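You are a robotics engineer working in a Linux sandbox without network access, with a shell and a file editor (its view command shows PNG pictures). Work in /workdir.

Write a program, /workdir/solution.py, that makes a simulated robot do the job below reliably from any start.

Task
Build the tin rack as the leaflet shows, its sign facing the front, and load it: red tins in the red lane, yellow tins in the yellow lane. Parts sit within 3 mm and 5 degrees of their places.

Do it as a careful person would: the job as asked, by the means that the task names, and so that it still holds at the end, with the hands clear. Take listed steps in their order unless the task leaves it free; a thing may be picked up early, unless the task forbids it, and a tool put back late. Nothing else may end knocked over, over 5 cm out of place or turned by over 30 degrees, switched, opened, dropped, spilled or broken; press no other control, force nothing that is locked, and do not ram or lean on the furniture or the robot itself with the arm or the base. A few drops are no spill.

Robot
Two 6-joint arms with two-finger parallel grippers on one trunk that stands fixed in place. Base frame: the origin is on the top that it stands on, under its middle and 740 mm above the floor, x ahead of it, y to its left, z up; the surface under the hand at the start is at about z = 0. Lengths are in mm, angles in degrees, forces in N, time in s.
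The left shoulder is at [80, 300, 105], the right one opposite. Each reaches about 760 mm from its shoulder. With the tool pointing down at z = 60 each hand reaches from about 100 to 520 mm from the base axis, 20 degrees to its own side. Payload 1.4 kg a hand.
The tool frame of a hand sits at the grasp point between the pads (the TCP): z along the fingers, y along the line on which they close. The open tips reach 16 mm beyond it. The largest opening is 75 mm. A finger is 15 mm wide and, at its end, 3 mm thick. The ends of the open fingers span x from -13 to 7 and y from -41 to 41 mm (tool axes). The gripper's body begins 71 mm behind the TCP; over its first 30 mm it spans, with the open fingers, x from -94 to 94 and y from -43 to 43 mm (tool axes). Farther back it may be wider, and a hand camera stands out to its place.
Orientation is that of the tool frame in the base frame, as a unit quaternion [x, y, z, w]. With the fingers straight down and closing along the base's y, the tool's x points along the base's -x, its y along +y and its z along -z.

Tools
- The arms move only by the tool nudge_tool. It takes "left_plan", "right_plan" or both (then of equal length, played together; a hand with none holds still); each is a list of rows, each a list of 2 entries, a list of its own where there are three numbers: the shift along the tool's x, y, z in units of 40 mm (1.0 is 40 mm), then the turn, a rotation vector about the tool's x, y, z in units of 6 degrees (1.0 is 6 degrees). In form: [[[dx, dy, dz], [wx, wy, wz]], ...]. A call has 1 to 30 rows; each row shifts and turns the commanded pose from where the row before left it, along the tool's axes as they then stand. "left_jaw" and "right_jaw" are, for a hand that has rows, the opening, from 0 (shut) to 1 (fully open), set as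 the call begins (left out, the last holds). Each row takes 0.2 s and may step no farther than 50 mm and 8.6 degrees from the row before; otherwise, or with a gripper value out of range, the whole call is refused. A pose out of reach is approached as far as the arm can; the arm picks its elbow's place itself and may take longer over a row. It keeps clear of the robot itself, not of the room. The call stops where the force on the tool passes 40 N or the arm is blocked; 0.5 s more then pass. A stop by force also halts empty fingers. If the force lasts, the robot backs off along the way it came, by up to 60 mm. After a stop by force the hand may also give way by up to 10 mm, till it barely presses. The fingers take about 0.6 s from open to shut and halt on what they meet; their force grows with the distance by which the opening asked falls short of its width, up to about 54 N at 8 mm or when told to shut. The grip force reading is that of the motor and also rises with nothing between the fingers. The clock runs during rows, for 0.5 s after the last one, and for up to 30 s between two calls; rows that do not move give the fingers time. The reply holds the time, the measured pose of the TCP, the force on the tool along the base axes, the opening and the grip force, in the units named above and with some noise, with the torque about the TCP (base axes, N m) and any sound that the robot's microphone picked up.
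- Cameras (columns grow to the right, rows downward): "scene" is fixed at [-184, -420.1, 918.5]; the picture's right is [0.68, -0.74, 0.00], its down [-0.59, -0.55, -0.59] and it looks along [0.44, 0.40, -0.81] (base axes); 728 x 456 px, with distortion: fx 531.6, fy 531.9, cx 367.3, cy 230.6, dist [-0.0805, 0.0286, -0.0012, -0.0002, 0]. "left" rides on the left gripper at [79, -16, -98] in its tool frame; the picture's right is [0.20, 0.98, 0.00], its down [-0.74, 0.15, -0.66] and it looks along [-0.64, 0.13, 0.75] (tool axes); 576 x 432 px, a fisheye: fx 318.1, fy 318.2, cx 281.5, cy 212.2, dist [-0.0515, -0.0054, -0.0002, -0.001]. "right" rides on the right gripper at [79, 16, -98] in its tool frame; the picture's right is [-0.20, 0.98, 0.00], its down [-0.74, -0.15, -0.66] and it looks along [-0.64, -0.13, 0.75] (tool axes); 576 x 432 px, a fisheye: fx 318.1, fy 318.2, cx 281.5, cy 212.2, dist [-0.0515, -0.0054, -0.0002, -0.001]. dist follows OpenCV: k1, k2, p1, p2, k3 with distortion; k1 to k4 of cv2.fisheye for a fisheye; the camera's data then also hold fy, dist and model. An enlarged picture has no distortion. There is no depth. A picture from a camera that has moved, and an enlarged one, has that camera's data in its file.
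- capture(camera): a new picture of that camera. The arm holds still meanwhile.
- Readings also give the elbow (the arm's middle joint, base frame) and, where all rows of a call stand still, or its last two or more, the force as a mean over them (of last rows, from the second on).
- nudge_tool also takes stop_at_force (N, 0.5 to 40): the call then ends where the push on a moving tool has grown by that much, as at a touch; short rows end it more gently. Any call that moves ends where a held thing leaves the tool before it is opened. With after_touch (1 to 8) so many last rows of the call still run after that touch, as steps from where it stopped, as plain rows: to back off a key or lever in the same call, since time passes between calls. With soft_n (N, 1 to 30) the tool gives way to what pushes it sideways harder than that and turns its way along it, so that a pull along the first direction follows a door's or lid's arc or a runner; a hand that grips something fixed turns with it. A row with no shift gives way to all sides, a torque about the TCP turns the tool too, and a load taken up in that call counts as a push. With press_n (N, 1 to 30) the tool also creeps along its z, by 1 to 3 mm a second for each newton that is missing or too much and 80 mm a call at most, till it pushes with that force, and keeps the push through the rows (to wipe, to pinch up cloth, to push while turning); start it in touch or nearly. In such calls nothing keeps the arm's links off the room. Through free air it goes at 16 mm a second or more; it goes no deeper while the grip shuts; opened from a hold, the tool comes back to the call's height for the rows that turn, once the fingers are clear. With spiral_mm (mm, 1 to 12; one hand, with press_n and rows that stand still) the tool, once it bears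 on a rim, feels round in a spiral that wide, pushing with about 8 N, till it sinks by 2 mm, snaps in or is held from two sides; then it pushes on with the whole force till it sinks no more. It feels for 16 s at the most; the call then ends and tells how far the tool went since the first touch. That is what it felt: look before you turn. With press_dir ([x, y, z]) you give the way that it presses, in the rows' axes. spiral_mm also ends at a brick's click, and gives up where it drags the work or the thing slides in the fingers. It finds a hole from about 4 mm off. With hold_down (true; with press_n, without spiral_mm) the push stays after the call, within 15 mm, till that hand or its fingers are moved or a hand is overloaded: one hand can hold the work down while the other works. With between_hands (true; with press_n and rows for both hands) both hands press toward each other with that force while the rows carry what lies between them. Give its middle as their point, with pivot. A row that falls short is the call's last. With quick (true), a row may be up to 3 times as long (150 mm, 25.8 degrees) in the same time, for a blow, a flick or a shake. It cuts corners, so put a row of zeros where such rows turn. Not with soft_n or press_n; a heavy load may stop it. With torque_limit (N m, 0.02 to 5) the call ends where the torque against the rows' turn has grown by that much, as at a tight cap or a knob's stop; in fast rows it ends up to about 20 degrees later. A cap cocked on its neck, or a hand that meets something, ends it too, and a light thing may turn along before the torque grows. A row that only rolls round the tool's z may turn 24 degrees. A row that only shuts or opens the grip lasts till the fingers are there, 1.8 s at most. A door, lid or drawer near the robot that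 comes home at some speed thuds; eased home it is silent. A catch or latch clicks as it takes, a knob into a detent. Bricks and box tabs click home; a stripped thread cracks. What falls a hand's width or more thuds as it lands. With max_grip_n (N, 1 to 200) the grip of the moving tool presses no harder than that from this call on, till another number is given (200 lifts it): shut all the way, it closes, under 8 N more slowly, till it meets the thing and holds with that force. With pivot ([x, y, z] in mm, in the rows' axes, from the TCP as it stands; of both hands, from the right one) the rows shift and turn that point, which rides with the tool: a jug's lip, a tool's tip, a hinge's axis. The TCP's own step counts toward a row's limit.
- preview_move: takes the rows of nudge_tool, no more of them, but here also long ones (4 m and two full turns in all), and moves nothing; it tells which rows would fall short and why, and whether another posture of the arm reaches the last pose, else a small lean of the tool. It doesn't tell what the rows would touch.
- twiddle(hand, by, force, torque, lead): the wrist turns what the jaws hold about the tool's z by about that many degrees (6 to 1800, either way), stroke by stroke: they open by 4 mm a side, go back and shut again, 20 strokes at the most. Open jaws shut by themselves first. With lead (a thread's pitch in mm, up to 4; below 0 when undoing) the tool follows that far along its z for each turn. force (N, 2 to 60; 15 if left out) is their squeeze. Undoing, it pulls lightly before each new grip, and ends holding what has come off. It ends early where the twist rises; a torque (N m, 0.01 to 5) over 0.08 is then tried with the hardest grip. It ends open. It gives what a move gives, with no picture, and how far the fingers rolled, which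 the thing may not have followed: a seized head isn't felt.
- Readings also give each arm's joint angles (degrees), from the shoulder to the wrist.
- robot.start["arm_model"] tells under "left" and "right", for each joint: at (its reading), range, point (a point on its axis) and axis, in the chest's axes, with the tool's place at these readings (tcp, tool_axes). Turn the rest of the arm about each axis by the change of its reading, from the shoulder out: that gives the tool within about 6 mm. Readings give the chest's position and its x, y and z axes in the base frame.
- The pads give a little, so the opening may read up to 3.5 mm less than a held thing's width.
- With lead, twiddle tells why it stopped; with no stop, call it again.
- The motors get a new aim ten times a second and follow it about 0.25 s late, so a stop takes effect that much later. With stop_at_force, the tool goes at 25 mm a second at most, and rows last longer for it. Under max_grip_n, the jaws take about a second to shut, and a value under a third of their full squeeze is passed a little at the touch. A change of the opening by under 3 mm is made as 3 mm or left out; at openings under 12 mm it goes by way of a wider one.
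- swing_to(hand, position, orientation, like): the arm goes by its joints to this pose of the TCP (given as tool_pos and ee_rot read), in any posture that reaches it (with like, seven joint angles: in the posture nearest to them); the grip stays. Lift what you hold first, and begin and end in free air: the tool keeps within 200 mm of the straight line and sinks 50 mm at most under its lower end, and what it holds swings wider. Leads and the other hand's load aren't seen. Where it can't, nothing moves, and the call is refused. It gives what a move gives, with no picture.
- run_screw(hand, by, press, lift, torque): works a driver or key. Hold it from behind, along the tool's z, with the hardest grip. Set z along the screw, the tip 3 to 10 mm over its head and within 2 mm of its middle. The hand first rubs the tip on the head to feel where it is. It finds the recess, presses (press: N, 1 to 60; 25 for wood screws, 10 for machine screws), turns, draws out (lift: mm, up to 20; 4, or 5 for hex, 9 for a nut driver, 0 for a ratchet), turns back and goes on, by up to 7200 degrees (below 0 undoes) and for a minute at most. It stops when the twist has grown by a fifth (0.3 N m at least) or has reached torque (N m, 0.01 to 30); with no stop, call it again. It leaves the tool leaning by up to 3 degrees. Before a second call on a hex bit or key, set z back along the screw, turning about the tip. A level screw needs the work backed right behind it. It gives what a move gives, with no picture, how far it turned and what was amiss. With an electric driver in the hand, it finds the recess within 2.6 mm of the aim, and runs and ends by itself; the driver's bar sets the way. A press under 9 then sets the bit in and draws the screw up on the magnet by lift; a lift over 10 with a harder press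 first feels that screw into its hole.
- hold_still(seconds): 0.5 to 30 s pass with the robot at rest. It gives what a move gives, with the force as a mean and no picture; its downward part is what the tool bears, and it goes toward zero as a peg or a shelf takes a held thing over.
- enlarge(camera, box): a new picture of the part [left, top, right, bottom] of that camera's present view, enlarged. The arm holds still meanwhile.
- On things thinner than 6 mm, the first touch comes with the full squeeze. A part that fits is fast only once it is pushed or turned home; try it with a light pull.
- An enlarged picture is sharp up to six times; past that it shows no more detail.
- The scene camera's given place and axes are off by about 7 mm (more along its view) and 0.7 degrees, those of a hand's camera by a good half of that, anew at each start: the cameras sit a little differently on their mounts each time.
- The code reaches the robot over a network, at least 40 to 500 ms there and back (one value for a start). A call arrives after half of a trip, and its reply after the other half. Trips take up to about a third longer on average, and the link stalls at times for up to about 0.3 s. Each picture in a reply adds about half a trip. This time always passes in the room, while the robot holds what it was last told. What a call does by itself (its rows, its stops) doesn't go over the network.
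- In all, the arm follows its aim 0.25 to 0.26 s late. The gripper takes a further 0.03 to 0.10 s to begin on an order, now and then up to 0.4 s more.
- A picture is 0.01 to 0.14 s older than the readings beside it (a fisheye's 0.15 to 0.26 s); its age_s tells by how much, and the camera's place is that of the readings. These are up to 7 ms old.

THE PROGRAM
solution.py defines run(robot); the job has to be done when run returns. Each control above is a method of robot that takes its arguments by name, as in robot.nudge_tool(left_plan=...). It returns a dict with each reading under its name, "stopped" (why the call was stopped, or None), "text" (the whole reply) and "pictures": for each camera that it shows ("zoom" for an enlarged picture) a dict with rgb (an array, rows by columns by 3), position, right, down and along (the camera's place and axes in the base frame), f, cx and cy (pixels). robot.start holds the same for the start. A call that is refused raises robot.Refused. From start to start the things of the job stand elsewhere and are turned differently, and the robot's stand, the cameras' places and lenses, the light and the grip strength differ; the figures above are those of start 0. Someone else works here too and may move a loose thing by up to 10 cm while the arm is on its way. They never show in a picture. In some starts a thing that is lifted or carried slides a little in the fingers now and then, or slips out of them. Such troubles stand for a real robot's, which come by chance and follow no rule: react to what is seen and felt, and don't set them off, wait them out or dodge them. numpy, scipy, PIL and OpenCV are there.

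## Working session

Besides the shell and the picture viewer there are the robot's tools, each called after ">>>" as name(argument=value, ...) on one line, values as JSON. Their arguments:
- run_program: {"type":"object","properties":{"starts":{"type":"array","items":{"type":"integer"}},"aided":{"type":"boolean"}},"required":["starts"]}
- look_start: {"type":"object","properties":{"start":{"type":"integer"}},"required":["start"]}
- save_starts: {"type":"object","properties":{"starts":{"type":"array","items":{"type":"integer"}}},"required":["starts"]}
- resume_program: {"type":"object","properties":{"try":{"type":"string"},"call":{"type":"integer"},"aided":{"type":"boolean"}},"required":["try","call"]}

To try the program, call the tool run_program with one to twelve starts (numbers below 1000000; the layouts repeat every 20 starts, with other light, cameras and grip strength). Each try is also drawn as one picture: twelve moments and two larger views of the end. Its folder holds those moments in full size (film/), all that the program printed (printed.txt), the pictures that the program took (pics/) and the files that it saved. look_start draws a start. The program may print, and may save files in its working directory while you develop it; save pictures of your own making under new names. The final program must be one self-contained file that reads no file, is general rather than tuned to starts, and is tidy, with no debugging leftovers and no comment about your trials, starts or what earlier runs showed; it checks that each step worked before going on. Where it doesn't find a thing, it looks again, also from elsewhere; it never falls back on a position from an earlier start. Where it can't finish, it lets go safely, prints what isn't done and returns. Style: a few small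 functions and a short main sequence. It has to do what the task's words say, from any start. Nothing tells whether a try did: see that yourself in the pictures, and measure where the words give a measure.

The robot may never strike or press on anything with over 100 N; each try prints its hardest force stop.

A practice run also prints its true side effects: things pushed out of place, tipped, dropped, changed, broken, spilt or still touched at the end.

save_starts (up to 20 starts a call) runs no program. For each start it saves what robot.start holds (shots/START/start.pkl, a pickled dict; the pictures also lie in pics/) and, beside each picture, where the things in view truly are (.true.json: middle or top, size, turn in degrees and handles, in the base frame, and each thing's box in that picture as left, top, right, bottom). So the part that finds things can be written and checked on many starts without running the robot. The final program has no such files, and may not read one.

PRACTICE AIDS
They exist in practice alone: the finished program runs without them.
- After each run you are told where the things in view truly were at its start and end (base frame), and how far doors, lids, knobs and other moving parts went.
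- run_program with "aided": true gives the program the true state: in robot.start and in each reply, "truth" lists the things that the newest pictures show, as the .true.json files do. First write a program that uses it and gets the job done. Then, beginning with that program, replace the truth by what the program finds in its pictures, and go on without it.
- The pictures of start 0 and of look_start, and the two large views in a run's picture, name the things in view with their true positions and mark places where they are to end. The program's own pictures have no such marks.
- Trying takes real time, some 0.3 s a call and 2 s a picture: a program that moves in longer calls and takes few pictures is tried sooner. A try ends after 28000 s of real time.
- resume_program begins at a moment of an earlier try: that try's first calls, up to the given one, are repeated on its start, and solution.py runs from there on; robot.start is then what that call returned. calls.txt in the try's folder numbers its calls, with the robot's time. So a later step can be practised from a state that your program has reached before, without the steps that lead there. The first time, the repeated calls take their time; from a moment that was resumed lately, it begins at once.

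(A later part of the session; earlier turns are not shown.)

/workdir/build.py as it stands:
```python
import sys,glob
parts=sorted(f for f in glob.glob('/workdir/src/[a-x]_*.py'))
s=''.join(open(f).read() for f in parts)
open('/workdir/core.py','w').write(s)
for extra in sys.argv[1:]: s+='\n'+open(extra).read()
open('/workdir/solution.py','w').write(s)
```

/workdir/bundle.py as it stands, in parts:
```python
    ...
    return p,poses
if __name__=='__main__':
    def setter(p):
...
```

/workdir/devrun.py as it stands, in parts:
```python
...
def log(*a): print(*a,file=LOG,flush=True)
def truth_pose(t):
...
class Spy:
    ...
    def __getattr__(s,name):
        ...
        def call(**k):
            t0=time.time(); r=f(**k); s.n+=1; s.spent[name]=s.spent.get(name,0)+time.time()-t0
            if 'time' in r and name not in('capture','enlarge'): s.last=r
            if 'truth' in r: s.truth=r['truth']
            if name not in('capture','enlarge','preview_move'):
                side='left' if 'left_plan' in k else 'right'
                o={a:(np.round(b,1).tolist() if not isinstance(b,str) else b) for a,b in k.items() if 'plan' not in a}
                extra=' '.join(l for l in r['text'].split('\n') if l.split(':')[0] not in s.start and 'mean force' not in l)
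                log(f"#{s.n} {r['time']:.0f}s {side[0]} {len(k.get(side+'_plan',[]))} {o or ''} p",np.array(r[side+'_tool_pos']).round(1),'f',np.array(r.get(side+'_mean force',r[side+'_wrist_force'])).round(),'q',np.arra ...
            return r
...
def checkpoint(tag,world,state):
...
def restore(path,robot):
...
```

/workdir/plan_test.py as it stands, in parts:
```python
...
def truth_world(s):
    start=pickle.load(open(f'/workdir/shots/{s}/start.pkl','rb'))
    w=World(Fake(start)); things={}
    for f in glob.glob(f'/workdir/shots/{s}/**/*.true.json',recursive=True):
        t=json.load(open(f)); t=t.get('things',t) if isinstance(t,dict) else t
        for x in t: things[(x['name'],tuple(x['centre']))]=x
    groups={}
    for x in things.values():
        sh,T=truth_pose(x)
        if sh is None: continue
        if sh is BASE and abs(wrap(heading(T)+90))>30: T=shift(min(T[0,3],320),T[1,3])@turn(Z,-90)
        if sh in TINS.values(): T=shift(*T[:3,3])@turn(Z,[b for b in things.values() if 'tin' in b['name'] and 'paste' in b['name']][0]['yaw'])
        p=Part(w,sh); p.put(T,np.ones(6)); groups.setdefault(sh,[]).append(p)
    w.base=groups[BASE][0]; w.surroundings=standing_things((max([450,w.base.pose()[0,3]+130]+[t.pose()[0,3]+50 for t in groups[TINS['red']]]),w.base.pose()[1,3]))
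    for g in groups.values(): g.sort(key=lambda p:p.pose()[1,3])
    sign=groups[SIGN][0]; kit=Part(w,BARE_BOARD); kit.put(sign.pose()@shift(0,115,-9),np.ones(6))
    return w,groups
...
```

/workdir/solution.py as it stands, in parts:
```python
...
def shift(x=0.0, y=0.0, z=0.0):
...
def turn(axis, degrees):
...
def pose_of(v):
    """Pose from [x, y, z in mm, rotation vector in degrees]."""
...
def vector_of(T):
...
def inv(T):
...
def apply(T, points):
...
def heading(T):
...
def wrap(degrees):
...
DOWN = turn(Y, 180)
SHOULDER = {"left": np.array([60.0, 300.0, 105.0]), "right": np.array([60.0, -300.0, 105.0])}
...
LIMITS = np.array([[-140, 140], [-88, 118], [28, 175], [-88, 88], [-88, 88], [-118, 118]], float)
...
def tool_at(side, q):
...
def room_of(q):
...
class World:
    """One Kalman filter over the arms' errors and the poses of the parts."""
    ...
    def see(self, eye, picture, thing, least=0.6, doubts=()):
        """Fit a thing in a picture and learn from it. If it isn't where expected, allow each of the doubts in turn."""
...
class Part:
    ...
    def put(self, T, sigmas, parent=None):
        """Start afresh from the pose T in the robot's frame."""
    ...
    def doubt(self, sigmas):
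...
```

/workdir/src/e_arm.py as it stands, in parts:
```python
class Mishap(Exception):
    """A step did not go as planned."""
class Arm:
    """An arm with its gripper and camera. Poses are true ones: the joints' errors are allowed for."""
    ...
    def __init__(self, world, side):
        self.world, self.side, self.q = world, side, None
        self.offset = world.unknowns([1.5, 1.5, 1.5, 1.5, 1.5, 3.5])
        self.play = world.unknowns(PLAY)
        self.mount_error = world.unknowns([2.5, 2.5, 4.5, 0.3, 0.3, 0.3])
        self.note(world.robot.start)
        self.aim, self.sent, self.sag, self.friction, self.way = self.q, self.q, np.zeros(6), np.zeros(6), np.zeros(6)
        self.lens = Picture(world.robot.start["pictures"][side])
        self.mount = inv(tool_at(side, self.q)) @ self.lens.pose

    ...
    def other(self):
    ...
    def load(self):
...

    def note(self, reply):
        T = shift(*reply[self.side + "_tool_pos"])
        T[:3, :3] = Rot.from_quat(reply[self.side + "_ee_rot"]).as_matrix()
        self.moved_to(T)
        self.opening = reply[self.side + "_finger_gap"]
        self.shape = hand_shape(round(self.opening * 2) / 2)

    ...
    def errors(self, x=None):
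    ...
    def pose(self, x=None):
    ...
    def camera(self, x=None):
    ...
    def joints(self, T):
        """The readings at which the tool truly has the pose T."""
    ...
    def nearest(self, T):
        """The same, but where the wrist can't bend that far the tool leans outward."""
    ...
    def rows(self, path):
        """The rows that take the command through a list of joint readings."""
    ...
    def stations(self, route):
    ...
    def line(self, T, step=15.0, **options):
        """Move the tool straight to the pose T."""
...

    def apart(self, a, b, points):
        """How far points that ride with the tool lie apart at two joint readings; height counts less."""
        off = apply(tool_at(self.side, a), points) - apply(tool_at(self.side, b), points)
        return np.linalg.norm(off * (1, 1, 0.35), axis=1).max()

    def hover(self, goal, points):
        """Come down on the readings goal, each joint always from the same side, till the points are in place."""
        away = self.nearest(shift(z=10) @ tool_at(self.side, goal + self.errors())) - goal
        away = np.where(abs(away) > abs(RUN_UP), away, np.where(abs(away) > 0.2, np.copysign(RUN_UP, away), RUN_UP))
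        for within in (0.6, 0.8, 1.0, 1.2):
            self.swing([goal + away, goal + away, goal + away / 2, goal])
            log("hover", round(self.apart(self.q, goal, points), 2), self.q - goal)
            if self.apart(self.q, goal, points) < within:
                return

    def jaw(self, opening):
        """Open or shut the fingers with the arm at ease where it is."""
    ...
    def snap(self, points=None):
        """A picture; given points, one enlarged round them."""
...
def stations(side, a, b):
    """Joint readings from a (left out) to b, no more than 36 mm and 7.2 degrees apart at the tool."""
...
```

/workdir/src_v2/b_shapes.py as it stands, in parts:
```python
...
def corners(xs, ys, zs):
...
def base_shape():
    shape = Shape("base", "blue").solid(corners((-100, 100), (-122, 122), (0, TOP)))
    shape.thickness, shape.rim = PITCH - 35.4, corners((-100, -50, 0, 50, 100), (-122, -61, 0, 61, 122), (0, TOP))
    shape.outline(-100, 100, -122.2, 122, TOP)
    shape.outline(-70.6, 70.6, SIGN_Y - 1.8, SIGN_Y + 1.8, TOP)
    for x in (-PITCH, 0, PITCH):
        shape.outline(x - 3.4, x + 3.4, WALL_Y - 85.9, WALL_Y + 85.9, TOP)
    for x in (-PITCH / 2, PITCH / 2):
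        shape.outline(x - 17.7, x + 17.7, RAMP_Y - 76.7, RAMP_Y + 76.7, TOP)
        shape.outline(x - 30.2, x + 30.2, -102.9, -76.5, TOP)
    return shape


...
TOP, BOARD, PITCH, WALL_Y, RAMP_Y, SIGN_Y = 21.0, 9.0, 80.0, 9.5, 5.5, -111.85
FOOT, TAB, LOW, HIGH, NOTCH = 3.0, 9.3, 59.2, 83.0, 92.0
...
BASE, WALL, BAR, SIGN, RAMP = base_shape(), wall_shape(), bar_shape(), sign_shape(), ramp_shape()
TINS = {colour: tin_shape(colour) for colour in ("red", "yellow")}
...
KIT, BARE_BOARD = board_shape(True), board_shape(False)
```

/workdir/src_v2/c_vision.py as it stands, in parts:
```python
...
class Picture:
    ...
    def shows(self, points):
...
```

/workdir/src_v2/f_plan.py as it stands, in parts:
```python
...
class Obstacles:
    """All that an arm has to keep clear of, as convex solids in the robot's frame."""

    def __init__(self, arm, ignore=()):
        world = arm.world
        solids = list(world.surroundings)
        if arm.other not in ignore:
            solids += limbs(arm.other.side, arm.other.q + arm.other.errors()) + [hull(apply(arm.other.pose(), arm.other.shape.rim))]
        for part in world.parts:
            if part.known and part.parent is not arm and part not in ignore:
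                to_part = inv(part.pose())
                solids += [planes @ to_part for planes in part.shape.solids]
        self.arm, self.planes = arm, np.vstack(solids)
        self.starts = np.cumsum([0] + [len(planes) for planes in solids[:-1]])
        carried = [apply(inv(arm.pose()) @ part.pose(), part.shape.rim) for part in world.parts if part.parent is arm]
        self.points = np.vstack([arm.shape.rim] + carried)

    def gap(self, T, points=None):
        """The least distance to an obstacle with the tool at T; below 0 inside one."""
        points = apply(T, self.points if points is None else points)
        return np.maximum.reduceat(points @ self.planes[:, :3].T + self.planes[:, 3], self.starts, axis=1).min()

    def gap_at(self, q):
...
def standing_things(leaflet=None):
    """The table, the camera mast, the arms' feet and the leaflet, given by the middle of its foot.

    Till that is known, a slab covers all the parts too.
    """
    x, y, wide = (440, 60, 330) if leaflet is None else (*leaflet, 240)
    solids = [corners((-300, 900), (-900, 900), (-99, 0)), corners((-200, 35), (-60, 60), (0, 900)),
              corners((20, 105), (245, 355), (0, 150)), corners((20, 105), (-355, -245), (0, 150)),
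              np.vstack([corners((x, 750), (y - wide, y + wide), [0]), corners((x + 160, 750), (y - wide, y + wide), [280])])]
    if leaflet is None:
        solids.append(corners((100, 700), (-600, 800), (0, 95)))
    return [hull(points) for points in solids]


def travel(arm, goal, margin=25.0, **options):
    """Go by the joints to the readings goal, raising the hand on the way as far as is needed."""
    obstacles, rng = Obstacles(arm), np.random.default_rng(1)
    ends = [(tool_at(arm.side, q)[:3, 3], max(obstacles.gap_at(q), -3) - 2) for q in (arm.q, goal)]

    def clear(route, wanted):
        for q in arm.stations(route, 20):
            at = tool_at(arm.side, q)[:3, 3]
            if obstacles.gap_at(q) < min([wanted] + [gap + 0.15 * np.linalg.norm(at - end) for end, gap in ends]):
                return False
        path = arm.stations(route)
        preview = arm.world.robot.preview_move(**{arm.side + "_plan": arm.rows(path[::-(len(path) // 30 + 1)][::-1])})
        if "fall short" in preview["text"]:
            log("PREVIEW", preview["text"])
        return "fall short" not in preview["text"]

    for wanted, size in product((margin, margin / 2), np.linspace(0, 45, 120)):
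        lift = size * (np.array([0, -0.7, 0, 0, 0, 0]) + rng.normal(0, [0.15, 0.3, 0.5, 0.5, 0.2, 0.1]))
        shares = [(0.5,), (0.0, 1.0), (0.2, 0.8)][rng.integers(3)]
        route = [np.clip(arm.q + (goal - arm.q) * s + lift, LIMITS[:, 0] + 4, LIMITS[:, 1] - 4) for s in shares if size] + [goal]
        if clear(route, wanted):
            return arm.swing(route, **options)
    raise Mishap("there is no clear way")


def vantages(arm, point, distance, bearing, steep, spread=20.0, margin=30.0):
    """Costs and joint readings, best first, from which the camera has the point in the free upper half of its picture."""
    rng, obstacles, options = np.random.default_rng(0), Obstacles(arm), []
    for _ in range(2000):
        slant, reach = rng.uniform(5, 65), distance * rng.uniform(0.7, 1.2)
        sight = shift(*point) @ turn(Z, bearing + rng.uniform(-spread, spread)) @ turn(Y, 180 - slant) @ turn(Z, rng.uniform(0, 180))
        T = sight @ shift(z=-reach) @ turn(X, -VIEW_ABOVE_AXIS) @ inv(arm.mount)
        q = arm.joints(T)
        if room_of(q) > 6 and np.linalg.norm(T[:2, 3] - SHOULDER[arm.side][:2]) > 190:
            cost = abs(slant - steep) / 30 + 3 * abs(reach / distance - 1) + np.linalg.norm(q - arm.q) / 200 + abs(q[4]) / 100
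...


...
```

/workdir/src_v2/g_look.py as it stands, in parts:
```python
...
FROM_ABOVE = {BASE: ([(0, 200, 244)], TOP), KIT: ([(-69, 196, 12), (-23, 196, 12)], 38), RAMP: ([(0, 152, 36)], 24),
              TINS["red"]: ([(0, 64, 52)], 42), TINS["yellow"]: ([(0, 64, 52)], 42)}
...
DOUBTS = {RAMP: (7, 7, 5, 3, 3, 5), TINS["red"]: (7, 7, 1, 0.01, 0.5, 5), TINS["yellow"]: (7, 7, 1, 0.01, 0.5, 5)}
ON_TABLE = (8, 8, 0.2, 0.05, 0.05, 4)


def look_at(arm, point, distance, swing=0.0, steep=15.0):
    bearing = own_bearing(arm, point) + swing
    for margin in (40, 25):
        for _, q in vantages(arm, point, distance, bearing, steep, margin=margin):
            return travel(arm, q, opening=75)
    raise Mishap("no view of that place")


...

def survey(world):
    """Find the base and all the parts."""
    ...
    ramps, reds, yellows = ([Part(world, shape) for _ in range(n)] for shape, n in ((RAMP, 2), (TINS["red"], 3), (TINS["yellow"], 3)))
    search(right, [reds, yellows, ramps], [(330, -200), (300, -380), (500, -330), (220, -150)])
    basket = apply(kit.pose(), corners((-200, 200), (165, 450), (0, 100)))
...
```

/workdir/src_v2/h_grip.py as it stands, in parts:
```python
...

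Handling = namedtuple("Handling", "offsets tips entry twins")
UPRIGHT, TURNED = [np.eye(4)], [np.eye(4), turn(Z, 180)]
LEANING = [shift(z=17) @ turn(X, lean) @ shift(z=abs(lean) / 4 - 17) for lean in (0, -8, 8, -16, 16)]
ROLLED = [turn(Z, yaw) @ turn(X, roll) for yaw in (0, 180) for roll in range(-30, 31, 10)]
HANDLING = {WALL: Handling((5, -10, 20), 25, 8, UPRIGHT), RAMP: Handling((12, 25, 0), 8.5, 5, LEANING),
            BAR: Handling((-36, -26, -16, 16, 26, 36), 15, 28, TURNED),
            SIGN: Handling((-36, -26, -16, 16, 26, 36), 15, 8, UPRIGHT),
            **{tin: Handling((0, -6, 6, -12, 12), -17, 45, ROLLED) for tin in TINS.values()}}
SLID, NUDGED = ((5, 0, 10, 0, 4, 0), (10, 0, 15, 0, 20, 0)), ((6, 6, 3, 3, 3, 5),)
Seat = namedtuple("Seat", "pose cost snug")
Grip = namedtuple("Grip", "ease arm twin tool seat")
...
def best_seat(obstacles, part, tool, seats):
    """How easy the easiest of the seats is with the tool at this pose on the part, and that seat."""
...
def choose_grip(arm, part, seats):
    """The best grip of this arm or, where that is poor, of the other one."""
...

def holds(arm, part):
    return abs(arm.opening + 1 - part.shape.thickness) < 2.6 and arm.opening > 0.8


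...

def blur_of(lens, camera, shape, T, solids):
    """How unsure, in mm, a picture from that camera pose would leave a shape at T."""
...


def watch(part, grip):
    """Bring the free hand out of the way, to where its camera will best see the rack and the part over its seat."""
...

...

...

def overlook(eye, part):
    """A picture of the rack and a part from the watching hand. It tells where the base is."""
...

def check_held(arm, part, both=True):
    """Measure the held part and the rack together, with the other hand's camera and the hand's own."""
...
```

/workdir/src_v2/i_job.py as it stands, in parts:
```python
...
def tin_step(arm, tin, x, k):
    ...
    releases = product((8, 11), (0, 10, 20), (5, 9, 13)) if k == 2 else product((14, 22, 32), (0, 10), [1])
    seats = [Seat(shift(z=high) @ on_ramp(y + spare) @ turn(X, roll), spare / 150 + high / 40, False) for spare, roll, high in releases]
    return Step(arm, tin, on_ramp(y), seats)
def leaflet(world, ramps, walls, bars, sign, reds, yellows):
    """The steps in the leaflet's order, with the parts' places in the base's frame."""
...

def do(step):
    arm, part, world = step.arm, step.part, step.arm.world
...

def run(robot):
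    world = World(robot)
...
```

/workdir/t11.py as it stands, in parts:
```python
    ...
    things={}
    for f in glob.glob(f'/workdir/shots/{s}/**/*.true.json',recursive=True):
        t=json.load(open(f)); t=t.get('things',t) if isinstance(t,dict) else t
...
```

```bash
cd /workdir; python3 - <<'E'
p='src/f_plan.py'
s=open(p).read()
s=s.replace('''    def __init__(self, arm, ignore=()):
        world = arm.world
''','''    def __init__(self, arm, ignore=(), floor=0.0):
        world = arm.world
''')
s=s.replace("self.arm, self.planes = arm, np.vstack(solids)","self.arm, self.planes, self.floor = arm, np.vstack(solids), floor")
s=s.replace('''        carried = [apply(inv(arm.pose()) @ part.pose(), part.shape.rim) for part in world.parts if part.parent is arm]
        self.points = np.vstack([arm.shape.rim] + carried)
''','''        self.points = np.vstack([arm.shape.rim, arm.load_points()])
''')
s=s.replace('''        return np.maximum.reduceat(points @ self.planes[:, :3].T + self.planes[:, 3], self.starts, axis=1).min()
''','''        outside = np.maximum.reduceat(self.planes[:, :3] @ points.T + self.planes[:, 3:], self.starts)
        return min(outside.min(), points[:, 2].min() - self.floor)
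''')
s=s.replace('"""The table, the camera mast, the arms\' feet','"""The camera mast, the arms\' feet')
s=s.replace("solids = [corners((-300, 900), (-900, 900), (-99, 0)), corners((-200, 35), (-60, 60), (0, 900)),","solids = [corners((-200, 35), (-60, 60), (0, 900)),")
a=s.index("def travel("); b=s.index("def vantages(")
s=s[:a]+'''def routes(arm, goal):
    """Lists of joint readings that end at goal: the direct one, then ever wider and higher ones."""
    yield [goal]
    for rise in (25, 50, 80):
        over = [arm.nearest(shift(z=rise) @ tool_at(arm.side, q + arm.errors())) for q in (arm.q, goal)]
        yield from ([sum(over) / 2, goal], over + [goal])
    rng = np.random.default_rng(1)
    for size in np.linspace(2, 45, 150):
        lift = size * (np.array([0, -0.7, 0, 0, 0, 0]) + rng.normal(0, [0.15, 0.3, 0.5, 0.5, 0.2, 0.1]))
        shares = [(0.5,), (0.0, 1.0), (0.2, 0.8)][rng.integers(3)]
        yield [np.clip(arm.q + (goal - arm.q) * s + lift, LIMITS[:, 0] + 4, LIMITS[:, 1] - 4) for s in shares] + [goal]


def in_reach(arm, route):
    path = arm.stations(route)
    preview = arm.world.robot.preview_move(**{arm.side + "_plan": arm.rows(path[::-(len(path) // 30 + 1)][::-1])})
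    if "fall short" in preview["text"]: log("PREVIEW", preview["text"])
    return "fall short" not in preview["text"]


def travel(arm, goal, margin=25.0, **options):
    """Go by the joints to the readings goal, raising the hand on the way as far as is needed."""
    obstacles, rng, refusals = Obstacles(arm), np.random.default_rng(0), 0
    ends = [(tool_at(arm.side, q)[:3, 3], max(obstacles.gap_at(q), -3) - 2) for q in (arm.q, goal)]

    def clear(q, wanted):
        at = tool_at(arm.side, q)[:3, 3]
        return obstacles.gap_at(q) >= min([wanted] + [gap + 0.15 * np.linalg.norm(at - end) for end, gap in ends])

    for wanted in (margin, margin / 2):
        for route in routes(arm, goal):
            path = np.vstack([np.linspace(a, b, int(abs(b - a).max() / 2.5) + 2) for a, b in zip([arm.q] + route, route)])
            if refusals < 12 and all(clear(q, wanted) for q in rng.permutation(path)):
                if in_reach(arm, route):
                    return arm.swing(route, **options)
                refusals += 1
    raise Mishap("there is no clear way")


'''+s[b:]
open(p,'w').write(s)

p='src/e_arm.py'
s=open(p).read()
s=s.replace('''    def note(self, reply):''','''    def load_points(self):
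        """Points on what the hand holds, in the tool's frame."""
        return apply(inv(self.pose()) @ self.load.pose(), self.load.shape.rim) if self.load else np.zeros((0, 3))

    def note(self, reply):''')
s=s.replace('''    def apart(self, a, b, points):
        """How far points that ride with the tool lie apart at two joint readings; height counts less."""
        off = apply(tool_at(self.side, a), points) - apply(tool_at(self.side, b), points)
''','''    def apart(self, a, b):
        """How far the load's places lie apart at two joint readings; height counts less."""
        off = apply(tool_at(self.side, a), self.load_points()) - apply(tool_at(self.side, b), self.load_points())
''').replace("def hover(self, goal, points):","def hover(self, goal):").replace("till the points are in place","till the load is in place").replace("self.apart(self.q, goal, points)","self.apart(self.q, goal)")
s=s.replace("        self.aim, self.sent, self.sag, self.friction, self.way = self.q, self.q, np.zeros(6), np.zeros(6), np.zeros(6)\n",
"        self.park = self.aim = self.sent = self.q\n        self.sag, self.friction, self.way = np.zeros((3, 6))\n")
open(p,'w').write(s)

p='src/b_shapes.py'
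s=open(p).read()
s=s.replace("shape.thickness, shape.rim = PITCH - 35.4, corners((-100, -50, 0, 50, 100), (-122, -61, 0, 61, 122), (0, TOP))",
"shape.thickness = PITCH - 35.4\n    shape.rim = np.vstack([corners((-100, 100), np.linspace(-122, 122, 13), (0, TOP)), corners(range(-80, 81, 20), (-122, 122), (0, TOP))])")
open(p,'w').write(s)

p='src/g_look.py'
s=open(p).read()
s=s.replace('''def survey(world):''','''def free_arm(world, point):
    """Of the empty hands, the one nearest to a point."""
    return min((arm for arm in world.arms if not arm.load), key=lambda arm: np.linalg.norm(point - SHOULDER[arm.side]))


def make_way(arm, point):
    """Take an arm back to its own side if it is near the point."""
    if np.linalg.norm((arm.pose()[:3, 3] - point)[:2]) < 230:
        side = np.sign(SHOULDER[arm.side][1])
        travel(arm, arm.nearest(shift(350, side * max(330, side * point[1] + 240), 170) @ DOWN))


def find_again(part):
    """Look for a part that has gone missing: where it was last, then all over the table, from several sides."""
    world, last = part.world, part.pose()[:2, 3]
    places = [last] + sorted(np.array(TABLE_VIEWS), key=lambda place: np.linalg.norm(place - last))[:5]
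    for swing, place in product((0, 50, -50), places):
        point = np.array([*place, 20.0])
        arm = free_arm(world, point)
        try:
            make_way(arm.other, point)
            look_at(arm, point, 380, swing)
        except Mishap:
            continue
        picture = arm.snap()
        part.known = place is last and world.see(arm, picture, part, 0.7, NUDGED)
        if not part.known and part.shape in FROM_ABOVE:
            spot(arm, picture, [part])
        if part.known:
            return
    raise Mishap(f"the {part.shape.name} can't be found")


def survey(world):''')
s=s.replace("ON_TABLE = (8, 8, 0.2, 0.05, 0.05, 4)\n","ON_TABLE, NUDGED = (8, 8, 0.2, 0.05, 0.05, 4), ((6, 6, 3, 3, 3, 5),)\nTABLE_VIEWS = [(330, -200), (300, -380), (500, -330), (220, -150), (300, 60), (300, 300)]\n")
s=s.replace("[(330, -200), (300, -380), (500, -330), (220, -150)])","TABLE_VIEWS[:4])")
open(p,'w').write(s)

p='src/h_grip.py'
s=open(p).read()
s=s.replace('"offsets tips entry twins"','"offsets tips entry slack twins"')
s=s.replace("Handling((5, -10, 20), 25, 8, UPRIGHT), RAMP: Handling((12, 25, 0), 8.5, 5, LEANING)","Handling((5, -10, 20), 25, 8, 4, UPRIGHT), RAMP: Handling((12, 25, 0), 8.5, 5, 3, LEANING)")
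s=s.replace("15, 28, TURNED)","15, 28, 5, TURNED)").replace("15, 8, UPRIGHT)","15, 8, 4, UPRIGHT)").replace("-17, 45, ROLLED)","-17, 45, 14, ROLLED)")
s=s.replace("SLID, NUDGED = ((5, 0, 10, 0, 4, 0), (10, 0, 15, 0, 20, 0)), ((6, 6, 3, 3, 3, 5),)\n","SLID = (5, 0, 10, 0, 4, 0), (10, 0, 15, 0, 20, 0)\nPECKS = [(0, 0)] + [(1.5 * size * x, size * y) for size in (1, 2) for x, y in ((1, 1), (-1, -1), (1, -1), (-1, 1))]\n")
s=s.replace('Seat = namedtuple("Seat", "pose cost snug")','Seat = namedtuple("Seat", "pose cost snug")')
a=s.index("def holds("); b=s.index("def blur_of(")
s=s[:a]+'''def check_grip(arm, part):
    """The fingers' opening tells whether the part is still between them."""
    if abs(arm.opening + 1 - part.shape.thickness) > 2.6 or arm.opening < 0.8:
        part.put(part.pose(), np.ones(6))
        part.known = False
        arm.jaw(min(part.shape.thickness + 22, 73))
        raise Mishap(f"the {part.shape.name} is not between the fingers")


def pick(part, grip, lift=50):
    """Take the part, looking on the way in that it is still there, and lift it clear."""
    world, arm = part.world, grip.arm
    goal = lambda back: part.pose() @ grip.twin @ grip.tool @ shift(z=-back)
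    travel(arm, arm.nearest(goal(60)), opening=min(part.shape.thickness + 22, 73))
    part.doubt((1.5, 1.5, 0.5, 0, 0, 0.5))
    for back, least in ((22, 0.6), (0, 0.5)):
        if not world.see(arm, arm.snap(), part, least, NUDGED):
            part.known = False
            raise Mishap(f"the {part.shape.name} is not where it was")
        arm.line(goal(back), 12)
    arm.jaw(0)
    off = vector_of(inv(goal(0)) @ arm.pose()) * (1, 0, 1, 0, 1, 0)
    part.put(arm.pose() @ inv(grip.tool @ pose_of(off)), (2, 0.6, 2, 0.7, 1.5, 0.7), arm)
    check_grip(arm, part)
    arm.line(shift(z=lift) @ arm.pose(), 12)
    check_grip(arm, part)


'''+s[b:]
s=s.replace("def watch(part, grip):","def watch(part, grip):")
a=s.index("def check_held(")
s=s[:a]+'''def guides(part, seat):
    """The walls between or onto which a tin or a cross bar has to go."""
    base = part.world.base
    walls = [wall for wall in part.world.parts if wall.shape is WALL and (part.shape is BAR or part.shape in TINS.values())]
    return [wall for wall in walls if abs((inv(base.pose()) @ wall.pose() - seat.pose)[0, 3]) < 90]


def target(part, seat):
    """The seat's pose in the robot's frame, moved over as far as its walls lean."""
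    base = part.world.base.pose()
    tops = [apply(inv(base) @ wall.pose(), (seat.pose[1, 3] - WALL_Y, 0, LOW))[0] for wall in guides(part, seat)]
    return base @ shift(np.mean([(x + PITCH / 2) % PITCH - PITCH / 2 for x in tops or [0]])) @ seat.pose


def check_held(arm, part, walls=None):
    """Measure the held part against the rack with the other hand's camera; given walls, with them and both cameras."""
    world = arm.world
    check_grip(arm, part)
    part.doubt((1, 0, 1, 0, 0.7, 0))
    pictures = {arm.other: overlook(arm.other, part)}
    seen = world.see(arm.other, pictures[arm.other], part, doubts=SLID)
    if walls is not None or not seen:
        pictures[arm] = arm.snap()
        world.see(arm, pictures[arm], world.base, 0.75)
        seen = world.see(arm, pictures[arm], part, doubts=() if seen else SLID) or seen
    for wall, eye in product(walls or (), pictures):
        world.see(eye, pictures[eye], wall, 0.7)
    if not seen:
        raise Mishap(f"the {part.shape.name} in the hand can't be made out")


def misfit(part, T):
    """How far any point of the part is from where it would be at the pose T: across, and upward."""
    off = apply(part.pose(), part.shape.rim) - apply(T, part.shape.rim)
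    return np.linalg.norm(off[:, :2], axis=1).max(), off[:, 2].max()


def way_down(arm, part, seat, offset=(0, 0), clearance=6):
    """Joint readings that lower the held part from over its seat to a little below it."""
    tool, top = inv(part.pose()) @ arm.pose(), HANDLING[part.shape].entry + clearance
    T = target(part, seat) @ shift(*offset) @ tool
    return [arm.nearest(shift(z=height) @ T) for height in np.linspace(top, -3, round(top / 4) + 2)]


def line_up(arm, part, seat, offset):
    """Hover with the part just over its seat till the cameras agree. Gives the way down from there."""
    way = way_down(arm, part, seat, offset)
    for _ in range(3):
        arm.hover(way[0])
        check_held(arm, part, guides(part, seat))
        better = way_down(arm, part, seat, offset)
        change = arm.apart(arm.q, better[0])
        log("change", round(change, 2))
        if change < 0.9 and arm.apart(way[0], better[0]) < 1.2:
            return way
        way = better
        if change < 3:
            break
    arm.hover(way[0])
    return way


def lower(arm, way):
    """Go down by stages, and stop where the readings show that the load is caught."""
    for i in range(1, len(way), 4):
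        arm.swing(way[i:i + 4], touching=True)
        if (tool_at(arm.side, arm.q) - tool_at(arm.side, arm.aim))[2, 3] > 5:
            return


def let_go(arm, part):
    arm.jaw(part.shape.thickness + (7 if part.shape.thickness > 50 else 10))
    part.put(part.pose(), (1.5, 1.5, 1.5, 1, 1, 0.7), None if part.shape is BASE else arm.world.base)
    arm.line(arm.pose() @ shift(z=-55))


def insert(arm, part, seat):
    """Try the seat, each time a little to another side, till the part is seen to be in."""
    slack = HANDLING[part.shape].slack
    for offset in PECKS:
        if best_seat(Obstacles(arm, [arm.other]), part, inv(part.pose()) @ arm.pose(), [seat])[0] + seat.cost < -0.8:
            raise Mishap(f"the {part.shape.name} has turned in the fingers")
        for wall in guides(part, seat):
            wall.doubt((0, 0, 0, 0.6, 0, 0))
        way = line_up(arm, part, seat, offset)
        log("entry", offset, vector_of(inv(shift(z=HANDLING[part.shape].entry) @ target(part, seat)) @ part.pose()), "lean", (inv(arm.world.base.pose() @ seat.pose) @ target(part, seat))[0, 3].round(1))
        lower(arm, way)
        log("felt", vector_of(inv(target(part, seat)) @ part.pose()), round(misfit(part, target(part, seat))[1], 1))
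        arm.world.base.doubt((0.5, 0.5, 0, 0, 0, 0.2))
        if misfit(part, target(part, seat))[1] < slack + 2:
            check_held(arm, part)
            log("seen", vector_of(inv(target(part, seat)) @ part.pose()), round(misfit(part, target(part, seat))[1], 1))
            if misfit(part, target(part, seat))[1] < slack:
                return
    raise Mishap(f"the {part.shape.name} doesn't go in")


def place(arm, part, seat):
    """Carry the held part to its seat, put it in and let go."""
    travel(arm, way_down(arm, part, seat, clearance=25)[0], 35)
    check_held(arm, part)
    if seat.snug:
        insert(arm, part, seat)
    else:
        arm.swing(way_down(arm, part, seat)[:-1], touching=True)
    let_go(arm, part)
'''
open(p,'w').write(s)

p='src/i_job.py'
s=open(p).read()
s=s.replace("spare / 150 + high / 40, False)","spare / 150 + high / 40, True)")
a=s.index("def do(step)")
s=s[:a]+'''def turning_ways(base, yaw):
    """Poses of the base, lowest first, by which it could be lifted, turned by yaw and set down between its neighbours."""
    start, obstacles = base.pose(), Obstacles(base.world.left, [base, base.world.right], floor=-99)
    turned = lambda x, y, z, share: shift(x, y, z) @ turn(Z, heading(start) + share * yaw)
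    gap = lambda x, y, z, shares: min(obstacles.gap(turned(x, y, z, share), BASE.rim) for share in shares)
    home = max(product((285, 300, 315), start[1, 3] + np.arange(-50, 51, 5)), key=lambda place: gap(*place, 0, [1]))
    shares = np.linspace(0, 1, 13)
    for z in (19, 33, 55, 75):
        spot = max(product(range(200, 290, 20), home[1] + np.arange(-40, 41, 8)), key=lambda place: gap(*place, z, shares))
        way = [turned(*place, z, 0) for place in np.linspace(start[:2, 3], spot, 6)] + [turned(*spot, z, share) for share in shares]
        way += [turned(*place, z, 1) for place in np.linspace(spot, home, 6)]
        if min(obstacles.gap(T, BASE.rim) for T in way) > 7:
            yield way + [turned(*home, height, 1) for height in np.linspace(z, -2, 5)]


def turn_base(base):
    """Take the bare base by its middle rib and turn it, by a quarter or so at most, till its front is nearer the robot."""
    wanted = wrap(-90 - heading(base.pose()))
    for yaw in (wanted,) if abs(wanted) < 110 else (wanted / 2, wanted / 2 - 180 * np.sign(wanted)):
        for way in turning_ways(base, yaw):
            tools = [shift(z=TOP + 10) @ turn(Z, side) @ DOWN for side in (90, -90)]
            room, arm, tool = max(((min(room_of(arm.joints(T @ tool)) for T in way), arm, tool)
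                                   for arm, tool in product(base.world.arms, tools)), key=first)
            log("turn", yaw, way[8][:3, 3], way[-1][:3, 3], room, arm.side)
            if room > 4:
                make_way(arm.other, base.pose()[:3, 3])
                pick(base, Grip(1, arm, np.eye(4), tool, None), way[0][2, 3])
                tool = inv(base.pose()) @ arm.pose()
                arm.swing([arm.nearest(T @ tool) for T in way], touching=True)
                check_grip(arm, base)
                let_go(arm, base)
                base.put(way[-1] @ shift(z=2), ON_TABLE)
                base.known = False
                return
    raise Mishap("the base can't be turned")


def at_home(step):
    across, up = misfit(step.part, step.part.world.base.pose() @ step.home)
    log("home?", step.part.known, vector_of(inv(step.part.world.base.pose() @ step.home) @ step.part.pose()), round(across, 1), round(up, 1))
    loose = step.part.shape in TINS.values()
    return step.part.parent is step.part.world.base and across < (12 if loose else 6) and up < (5 if loose else 2.7)


def bring(step):
    """Take the step's part, unless a hand has it already, put it down and see where it has come to rest."""
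    part, world = step.part, step.part.world
    if part.parent in world.arms:
        arm, tool = part.parent, inv(part.pose()) @ part.parent.pose()
        grip = Grip(0, arm, np.eye(4), tool, best_seat(Obstacles(arm, [arm.other]), part, tool, step.seats)[1])
        watch(part, grip)
    else:
        grip = choose_grip(step.arm, part, step.seats)
        watch(part, grip)
        pick(part, grip)
    arm = grip.arm
    place(arm, part, grip.seat)
    if part.shape in TINS.values():
        part.put(world.base.pose() @ step.home, (1.5, 2, 1, 0.01, 1, 1), world.base)
    if grip.seat.snug:
        seen = world.see(arm.other, overlook(arm.other, part), part, doubts=NUDGED)
        part.known = seen or world.see(arm, arm.snap(), part, doubts=NUDGED)
    else:
        part.put(world.base.pose() @ grip.seat.pose, (2, 2, 0.3, 0.2, 0.2, 1), world.base)


def back_off(world):
    """Raise any hand that is close to something."""
    for arm in world.arms:
        if Obstacles(arm).gap(arm.pose()) < 12:
            arm.line(shift(z=30) @ arm.pose())


def advance(step):
    """Do the next thing that the step needs. True once its part is seen in its place."""
    part, base = step.part, step.part.world.base
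    if not base.known:
        find_again(base)
    elif abs(wrap(heading(base.pose()) + 90)) > 22 and not any(other.parent is base for other in part.world.parts):
        turn_base(base)
    elif not part.known:
        find_again(part)
    elif at_home(step):
        return True
    else:
        bring(step)
    return False


def do(step):
    troubled = False
    for _ in range(16):
        try:
            if troubled:
                back_off(step.part.world)
            if advance(step):
                return
            troubled = False
        except Mishap as mishap:
            log("MISHAP", mishap); trouble(step, mishap)
            troubled = True
    raise Mishap("gave up")


def run(robot):
    world = World(robot)
    steps = leaflet(world, *survey(world))
    for step in steps:
        do(step)
    for arm in world.arms:
        travel(arm, arm.park)
'''
open(p,'w').write(s)

p='devrun.py'
s=open(p).read()
a=s.index("def run(robot):")
s=s[:a]+'''_st={}
def trouble(step,mishap):
    _st['n']+=1; _st['all']+=1; print('  step',_st['k'],'call',_st['world'].robot.n,mishap)
    checkpoint(f"{_st['k']}m{_st['n']}",_st['world'],(_st['found'],_st['k']))
    if _st['n']>=_st['cfg'].get('mishaps',4): raise KeyboardInterrupt
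def run(robot):
    robot=Spy(robot)
    cfg=eval(open('/workdir/cfg.txt').read())
    if cfg.get('resume'):
        path=glob.glob('/workdir/runs/%s*/ck_%s_*.pkl'%cfg['resume'])[0]
        world,(found,k0)=restore(path,robot); robot.n=int(path.split('_')[-1][:-4])
    else:
        world=World(robot); found=survey(world); k0=0
        for p in world.parts: log(p.shape.name,vector_of(p.pose()))
    steps=leaflet(world,*found); _st.update(world=world,found=found,cfg=cfg,all=0)
    try:
        for k,step in enumerate(steps):
            if k0<=k<cfg.get('until',99) and k not in cfg.get('skip',()):
                _st.update(k=k,n=0); checkpoint(k,world,(found,k)); do(step)
    except (KeyboardInterrupt,Mishap) as e: print('STOPPED at step',k,e); return
    checkpoint(min(cfg.get('until',99),len(steps)),world,(found,cfg.get('until',99)))
    if 'until' not in cfg:
        for arm in world.arms: travel(arm,arm.park)
    print('done, real',round(time.time()-robot.t0))
'''
s=s.replace("""                extra=' '.join(l for l in r['text'].split('\\n') if l.split(':')[0] not in s.start and 'mean force' not in l)""","""                extra=' '.join(l for l in r['text'].split('\\n') if l.split(':')[0] not in s.start and 'mean force' not in l and 'joints allow' not in l)""")
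open(p,'w').write(s)
E
python3 build.py devrun.py; python3 -m pyflakes solution.py 2>/dev/null | head; cat > t12.py <<'E'
from plan_test import *
import plan_test
for s in (7,11,15):
    w,g=truth_world(s); base=w.base
    T={7:shift(339,28)@turn(Z,104),11:shift(366,44)@turn(Z,91),15:shift(295,28)@turn(Z,5)}[s]
    base.put(T,np.ones(6)); w.surroundings=standing_things((max(450,T[0,3]+130),T[1,3]))
    core.pick=lambda *a: None
    for it in range(3):
        wanted=wrap(-90-heading(base.pose()))
        if abs(wanted)<22: break
        done=False; t0=time.time()
        for yaw in (wanted,) if abs(wanted) < 110 else (wanted / 2, wanted / 2 - 180 * np.sign(wanted)):
            for way in turning_ways(base,yaw):
                tools = [shift(z=TOP + 10) @ turn(Z, side) @ DOWN for side in (90, -90)]
                room, arm, tool = max(((min(room_of(arm.joints(T @ tool)) for T in way), arm, tool) for arm, tool in product(base.world.arms, tools)), key=first)
                print(s,yaw,way[8][:3,3],way[-1][:3,3],round(room,1),arm.side,round(time.time()-t0,1))
                if room>4: done=True; base.put(way[-1]@shift(z=2),np.ones(6)); break
            if done: break
E
python3 t12.py
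```

```text
7 83.0 [220.  52.  55.] [285.  28.  -2.] 2.1 left 0.3
7 83.0 [240.  68.  75.] [285.  28.  -2.] 2.1 left 0.3
7 -97.0 [220.  44.  55.] [285.  28.  -2.] 12.0 left 0.6
7 -97.0 [220.  52.  55.] [285.  28.  -2.] 9.2 right 0.3
11 89.5 [280.  18.  55.] [315.  -6.  -2.] -14.2 right 0.3
11 89.5 [240.  34.  75.] [315.  -6.  -2.] -15.4 right 0.4
11 -90.5 [280.  18.  55.] [315.  -6.  -2.] 9.0 left 0.6
11 -90.5 [200.   4.  55.] [315. -36.  -2.] 10.7 right 0.3
15 -95.0 [200.  41.  19.] [285.  33.  -2.] 16.2 right 0.1
```

>>> run_program(starts=[35])

```text
start 35: the program crashed; ended at 22 s after 19 calls; force stops 0; side effects: none; picture: runs/023_start35/film.png
truly, at the start (base frame, mm): tin rack base middle [295.0, 28.0, 11.0], turned 5.0 degrees; lane wall middle [345.0, 425.0, 51.0], turned -90.0 degrees; lane wall middle [345.0, 379.0, 51.0], turned -90.0 degrees; lane wall middle [345.0, 333.0, 51.0], turned -90.0 degrees; cross bar middle [345.0, 287.0, 27.0], turned 0.0 degrees; cross bar middle [345.0, 241.0, 27.0], turned 0.0 degrees; lane ramp middle [345.0, -338.0, 25.0], turned -90.0 degrees; lane ramp middle [469.0, -447.0, 23.0], turned -30.0 degrees; tomato paste tin middle [257.0, -157.0, 36.0], turned -105.0 degrees; tomato paste tin middle [345.0, -157.0, 36.0], turned -106.0 degrees; tomato paste tin middle [433.0, -157.0, 36.0], turned -106.0 degrees; chilli paste tin middle [257.0, -257.0, 36.0], turned -105.0 degrees; chilli paste tin middle [345.0, -257.0, 36.0], turned -105.0 degrees; chilli paste tin middle [433.0, -257.0, 36.0], turned -106.0 degrees; rack sign middle [345.0, 195.0, 27.0], turned 0.0 degrees; plywood parts board middle [345.0, 310.0, 15.0], turned -90.0 degrees
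truly, at the end (base frame, mm): tin rack base middle [295.0, 28.0, 11.0], turned 5.0 degrees; lane wall middle [345.0, 425.0, 51.0], turned -90.0 degrees; lane wall middle [345.0, 379.0, 51.0], turned -90.0 degrees; lane wall middle [345.0, 333.0, 51.0], turned -90.0 degrees; cross bar middle [345.0, 287.0, 27.0], turned 0.0 degrees; cross bar middle [345.0, 241.0, 27.0], turned 0.0 degrees; lane ramp middle [345.0, -338.0, 25.0], turned -90.0 degrees; lane ramp middle [469.0, -447.0, 23.0], turned -30.0 degrees; tomato paste tin middle [257.0, -157.0, 36.0], turned -105.0 degrees; tomato paste tin middle [345.0, -157.0, 36.0], turned -106.0 degrees; tomato paste tin middle [433.0, -157.0, 36.0], turned -106.0 degrees; chilli paste tin middle [257.0, -257.0, 36.0], turned -105.0 degrees; chilli paste tin middle [345.0, -257.0, 36.0], turned -105.0 degrees; chilli paste tin middle [433.0, -257.0, 36.0], turned -106.0 degrees; rack sign middle [345.0, 195.0, 27.0], turned 0.0 degrees; tin board middle [345.0, -270.0, 9.0], turned -90.0 degrees
Traceback (most recent call last):
  File "solution.py", line 1463, in run
    world=World(robot); found=survey(world); k0=0
                              ~~~~~~^^^^^^^
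  File "solution.py", line 977, in survey
    search(left, [[kit]], [apply(shift(y=290), base.pose()[:3, 3])[:2]])
    ~~~~~~^^^^^^^^^^^^^^^^^^^^^^^^^^^^^^^^^^^^^^^^^^^^^^^^^^^^^^^^^^^^^^
  File "solution.py", line 916, in search
    look_at(arm, point, 400, swing)
    ~~~~~~~^^^^^^^^^^^^^^^^^^^^^^^^
  File "solution.py", line 876, in look_at
    raise Mishap("no view of that place")
<run_path>.Mishap: no view of that place
```

```bash
cd /workdir; cat runs/023_start35/log.txt | sed 's/  */ /g' | cut -c1-200; ls runs/023_start35; wc -l solution.py
```

```text
 o001 l hand 0.96/0.85/74 d [ 2.79 -2.26 0.78 0.07 0.27 0.09] s [3.5 2.63 3.8 0.3 0.3 0.3 ] 0.1s
#1 2s l 4 p [340.6 296.3 160.6] f [ 2. -1. 1.] q [ 0 12 83 85 90 0] g 75.0 
#2 2s l 2 p [325.3 304.2 165. ] f [ 2. -0. 2.] q [-1 10 85 87 91 2] g 75.0 
#3 4s l 2 p [343.2 287. 162.4] f [-3. 0. -0.] q [ 2 12 83 84 89 0] g 75.0 
#4 4s l 2 p [325. 305. 164.8] f [ 2. -1. 1.] q [-1 10 85 87 91 2] g 75.0 
#5 6s l 2 p [343.2 287.1 162.4] f [-4. 0. -3.] q [ 2 12 83 84 89 -1] g 75.0 
friction [0.17 0.48 0.38 0.36 0.29 0.26]
 o002 r hand 0.96/0.94/74 d [ 5.3 1.86 -3.98 0.19 0.16 -0.16] s [3.51 2.63 3.79 0.3 0.3 0.3 ] 0.1s
#6 7s r 4 p [ 342.6 -295.3 158.8] f [ 3. -1. 1.] q [ 1 13 83 85 90 1] g 75.0 
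#7 8s r 2 p [ 324.9 -287.6 161.6] f [ 2. -0. 1.] q [ 2 10 85 86 88 -1] g 75.0 
#8 9s r 2 p [ 343.1 -304.6 158.2] f [-2. 1. -1.] q [-1 12 84 84 91 2] g 75.0 
#9 10s r 2 p [ 326. -288.3 161.7] f [ 3. -0. 2.] q [ 2 11 85 86 88 -1] g 75.0 
#10 11s r 2 p [ 343.3 -304.5 159. ] f [-3. 0. -2.] q [-1 12 83 84 91 2] g 75.0 
friction [0.22 0.56 0.5 0.31 0.29 0.27]
#12 14s l 8 {'left_jaw': 1.0} p [234.9 147.7 246.1] f [1. 0. 2.] q [ 14 -19 100 81 63 52] g 75.0 
 o003 l base 0.99/0.97/715 d [ 2.37 -3.42 -1.48 0.6 0.43 2. ] s [19.03 14.47 13.44 1.67 3.13 5.24] 0.1s
 o003 l base 0.75/0.33/759 d [-2.19 -8.5 -1.91 -0.86 -0.18 2.06] s [19.03 14.47 13.44 1.67 3.13 5.24] 0.3s
#15 17s l 5 {'left_jaw': 1.0} p [229.5 61.9 210.1] f [-2. 1. -2.] q [44 -3 89 79 85 61] g 75.0 
 o004 l base 0.98/0.92/767 d [-0.19 -4.75 2.53 -0.89 -0.85 0.24] s [3.17 4.54 3.47 0.64 0.63 0.43] 0.1s
#18 22s l 20 {'left_jaw': 1.0} p [267.1 92.3 203.7] f [-0. 2. -1.] q [ 56 0 88 81 96 -58] g 75.0 
 o005 l base 0.98/0.95/757 d [ 2.01 3.53 1.51 0.28 -0.16 -0.18] s [2.32 2.08 1.56 0.42 0.42 0.42] 0.1s
calls.txt
film
film.png
log.txt
m001_0.pkl
m002_0.pkl
m003_0.pkl
m003_1.pkl
m004_0.pkl
m005_0.pkl
o001.jpg
o002.jpg
o003.jpg
o004.jpg
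o005.jpg
pics
printed.txt
solution.py
1474 solution.py
```

```bash
cd /workdir; python3 - <<'E'
p='src/g_look.py'
s=open(p).read()
s=s.replace('''    for margin in (40, 25):
        for _, q in vantages(arm, point, distance, bearing, steep, margin=margin):
            return travel(arm, q, opening=75)
''','''    for spread, margin, share in ((20, 40, 1), (35, 25, 0.9), (70, 25, 0.8), (180, 20, 0.7)):
        for _, q in vantages(arm, point, share * distance, bearing, steep, spread, margin):
            return travel(arm, q, opening=75)
''')
open(p,'w').write(s)
E
python3 build.py devrun.py
cat > dry.py <<'E'
# kinematic dry run of the whole flow on true layouts (no pictures): finds planning failures
from devlib import *
import json,traceback
VERB=os.environ.get('V')
core.log=lambda *a: print('     ',*a) if VERB and a[0] not in('hover','change','entry','felt','seen','home?') else None
core.trouble=lambda step,m: (print('    MISHAP',step.part.shape.name,m), (_ for _ in ()).throw(KeyboardInterrupt()) if R.bump() else None)
class Robot:
    def __init__(s,start):
        s.start=start; s.t=0; s.calls=0; s.pics=0; s.T={}; s.gap={'left':75,'right':75}; s.n=0; s.thick=0; s.mingap=99
        for side in s.gap:
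            T=shift(*start[side+'_tool_pos']); T[:3,:3]=Rot.from_quat(start[side+'_ee_rot']).as_matrix(); s.T[side]=T
    def bump(s): s.n+=1; return s.n>4
    def nudge_tool(s,**k):
        for side in s.gap:
            for r in k.get(side+'_plan',[]):
                v=np.r_[np.array(r[0])*40,np.array(r[1])*6]; assert np.linalg.norm(v[:3])<50 and np.linalg.norm(v[3:])<8.6,v
                s.T[side]=s.T[side]@pose_of(v); s.t+=0.2
            if side+'_jaw' in k: s.gap[side]=k[side+'_jaw']*75 or s.thick-1
        s.t+=0.8; s.calls+=1; r={'stopped':None,'text':''}
        for side in s.gap: r.update({side+'_tool_pos':s.T[side][:3,3],side+'_ee_rot':Rot.from_matrix(s.T[side][:3,:3]).as_quat(),side+'_finger_gap':s.gap[side]})
        return r
    def preview_move(s,**k): s.t+=0.3; return {'text':''}
def snap(self,points=None): R.pics+=1; R.t+=0.4; return None
Arm.snap=snap; World.see=lambda *a,**k: True
_pick=core.pick
def pick(part,*a): R.thick=part.shape.thickness; return _pick(part,*a)
core.pick=pick
def spot(arm,picture,parts):
    for T in TRUTH.get(parts[0].shape,[]):
        missing=[p for p in parts if not p.known]; w=arm.world
        if missing and arm.lens.shows(apply(inv(arm.camera()),apply(T,parts[0].shape.rim))).mean()>0.9 and all(np.linalg.norm((p.pose()-T)[:2,3])>30 for p in w.parts if p.known and p.shape is parts[0].shape): missing[0].put(T,np.ones(6))
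core.spot=spot
def layout(s):
    things={}
    for f in glob.glob(f'/workdir/shots/{s}/**/*.true.json',recursive=True):
        t=json.load(open(f)); t=t.get('things',t) if isinstance(t,dict) else t
        for x in t: things[(x['name'],tuple(x['centre']))]=x
    out={}
    for x in things.values():
        sh,T=truth_pose(x)
        if sh: out.setdefault(sh,[]).append(T)
    out[KIT]=[out[SIGN][0]@shift(0,115,-9)]
    return out
if __name__=='__main__':
  for s in map(int,sys.argv[1].split(',')):
    TRUTH=layout(s); R=Robot(pickle.load(open(f'/workdir/shots/{s}/start.pkl','rb'))); t0=time.process_time()
    try: core.run(R); msg='ok'
    except (Mishap,KeyboardInterrupt) as e: msg='FAIL '+repr(e)+' '+' > '.join(f.name for f in traceback.extract_tb(e.__traceback__))
    print(s,msg,'sim',round(R.t),'calls',R.calls,'pics',R.pics,'cpu',round(time.process_time()-t0),flush=True)
E
export OMP_NUM_THREADS=1 OPENBLAS_NUM_THREADS=1; (timeout 560 python3 dry.py 15,0,1,2,3,4,5,6,7,8 > /tmp/d1.txt 2>&1 &) ; timeout 560 python3 dry.py 9,10,11,12,13,14,16,17,18,19 > /tmp/d2.txt 2>&1; sleep 5; cat /tmp/d1.txt /tmp/d2.txt
```

```text
15 ok sim 509 calls 209 pics 113 cpu 21
0 ok sim 501 calls 207 pics 112 cpu 22
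    MISHAP red tin there is no clear way
    MISHAP red tin there is no clear way
    MISHAP red tin there is no clear way
    MISHAP red tin there is no clear way
1 ok sim 528 calls 218 pics 112 cpu 30
2 ok sim 483 calls 198 pics 109 cpu 21
    MISHAP sign there is no clear way
    MISHAP sign there is no clear way
    MISHAP sign there is no clear way
    MISHAP sign there is no clear way
    MISHAP sign there is no clear way
3 FAIL KeyboardInterrupt() <module> > run > do > <lambda> > <genexpr> sim 314 calls 127 pics 67 cpu 18
4 ok sim 513 calls 206 pics 118 cpu 26
5 ok sim 512 calls 213 pics 114 cpu 23
    MISHAP sign there is no clear way
    MISHAP sign there is no clear way
    MISHAP sign there is no clear way
    MISHAP sign there is no clear way
    MISHAP sign there is no clear way
6 FAIL KeyboardInterrupt() <module> > run > do > <lambda> > <genexpr> sim 273 calls 111 pics 64 cpu 17
7 ok sim 597 calls 239 pics 123 cpu 28
    MISHAP sign there is no clear way
    MISHAP sign there is no clear way
    MISHAP sign there is no clear way
    MISHAP sign there is no clear way
    MISHAP sign there is no clear way
8 FAIL KeyboardInterrupt() <module> > run > do > <lambda> > <genexpr> sim 297 calls 118 pics 65 cpu 17
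9 ok sim 530 calls 219 pics 115 cpu 23
10 ok sim 513 calls 208 pics 118 cpu 25
11 ok sim 519 calls 214 pics 114 cpu 25
12 ok sim 494 calls 209 pics 112 cpu 24
13 ok sim 509 calls 207 pics 119 cpu 26
14 ok sim 585 calls 239 pics 127 cpu 31
16 ok sim 479 calls 197 pics 109 cpu 21
17 ok sim 507 calls 207 pics 115 cpu 26
18 ok sim 492 calls 207 pics 111 cpu 25
19 ok sim 509 calls 211 pics 112 cpu 26
```

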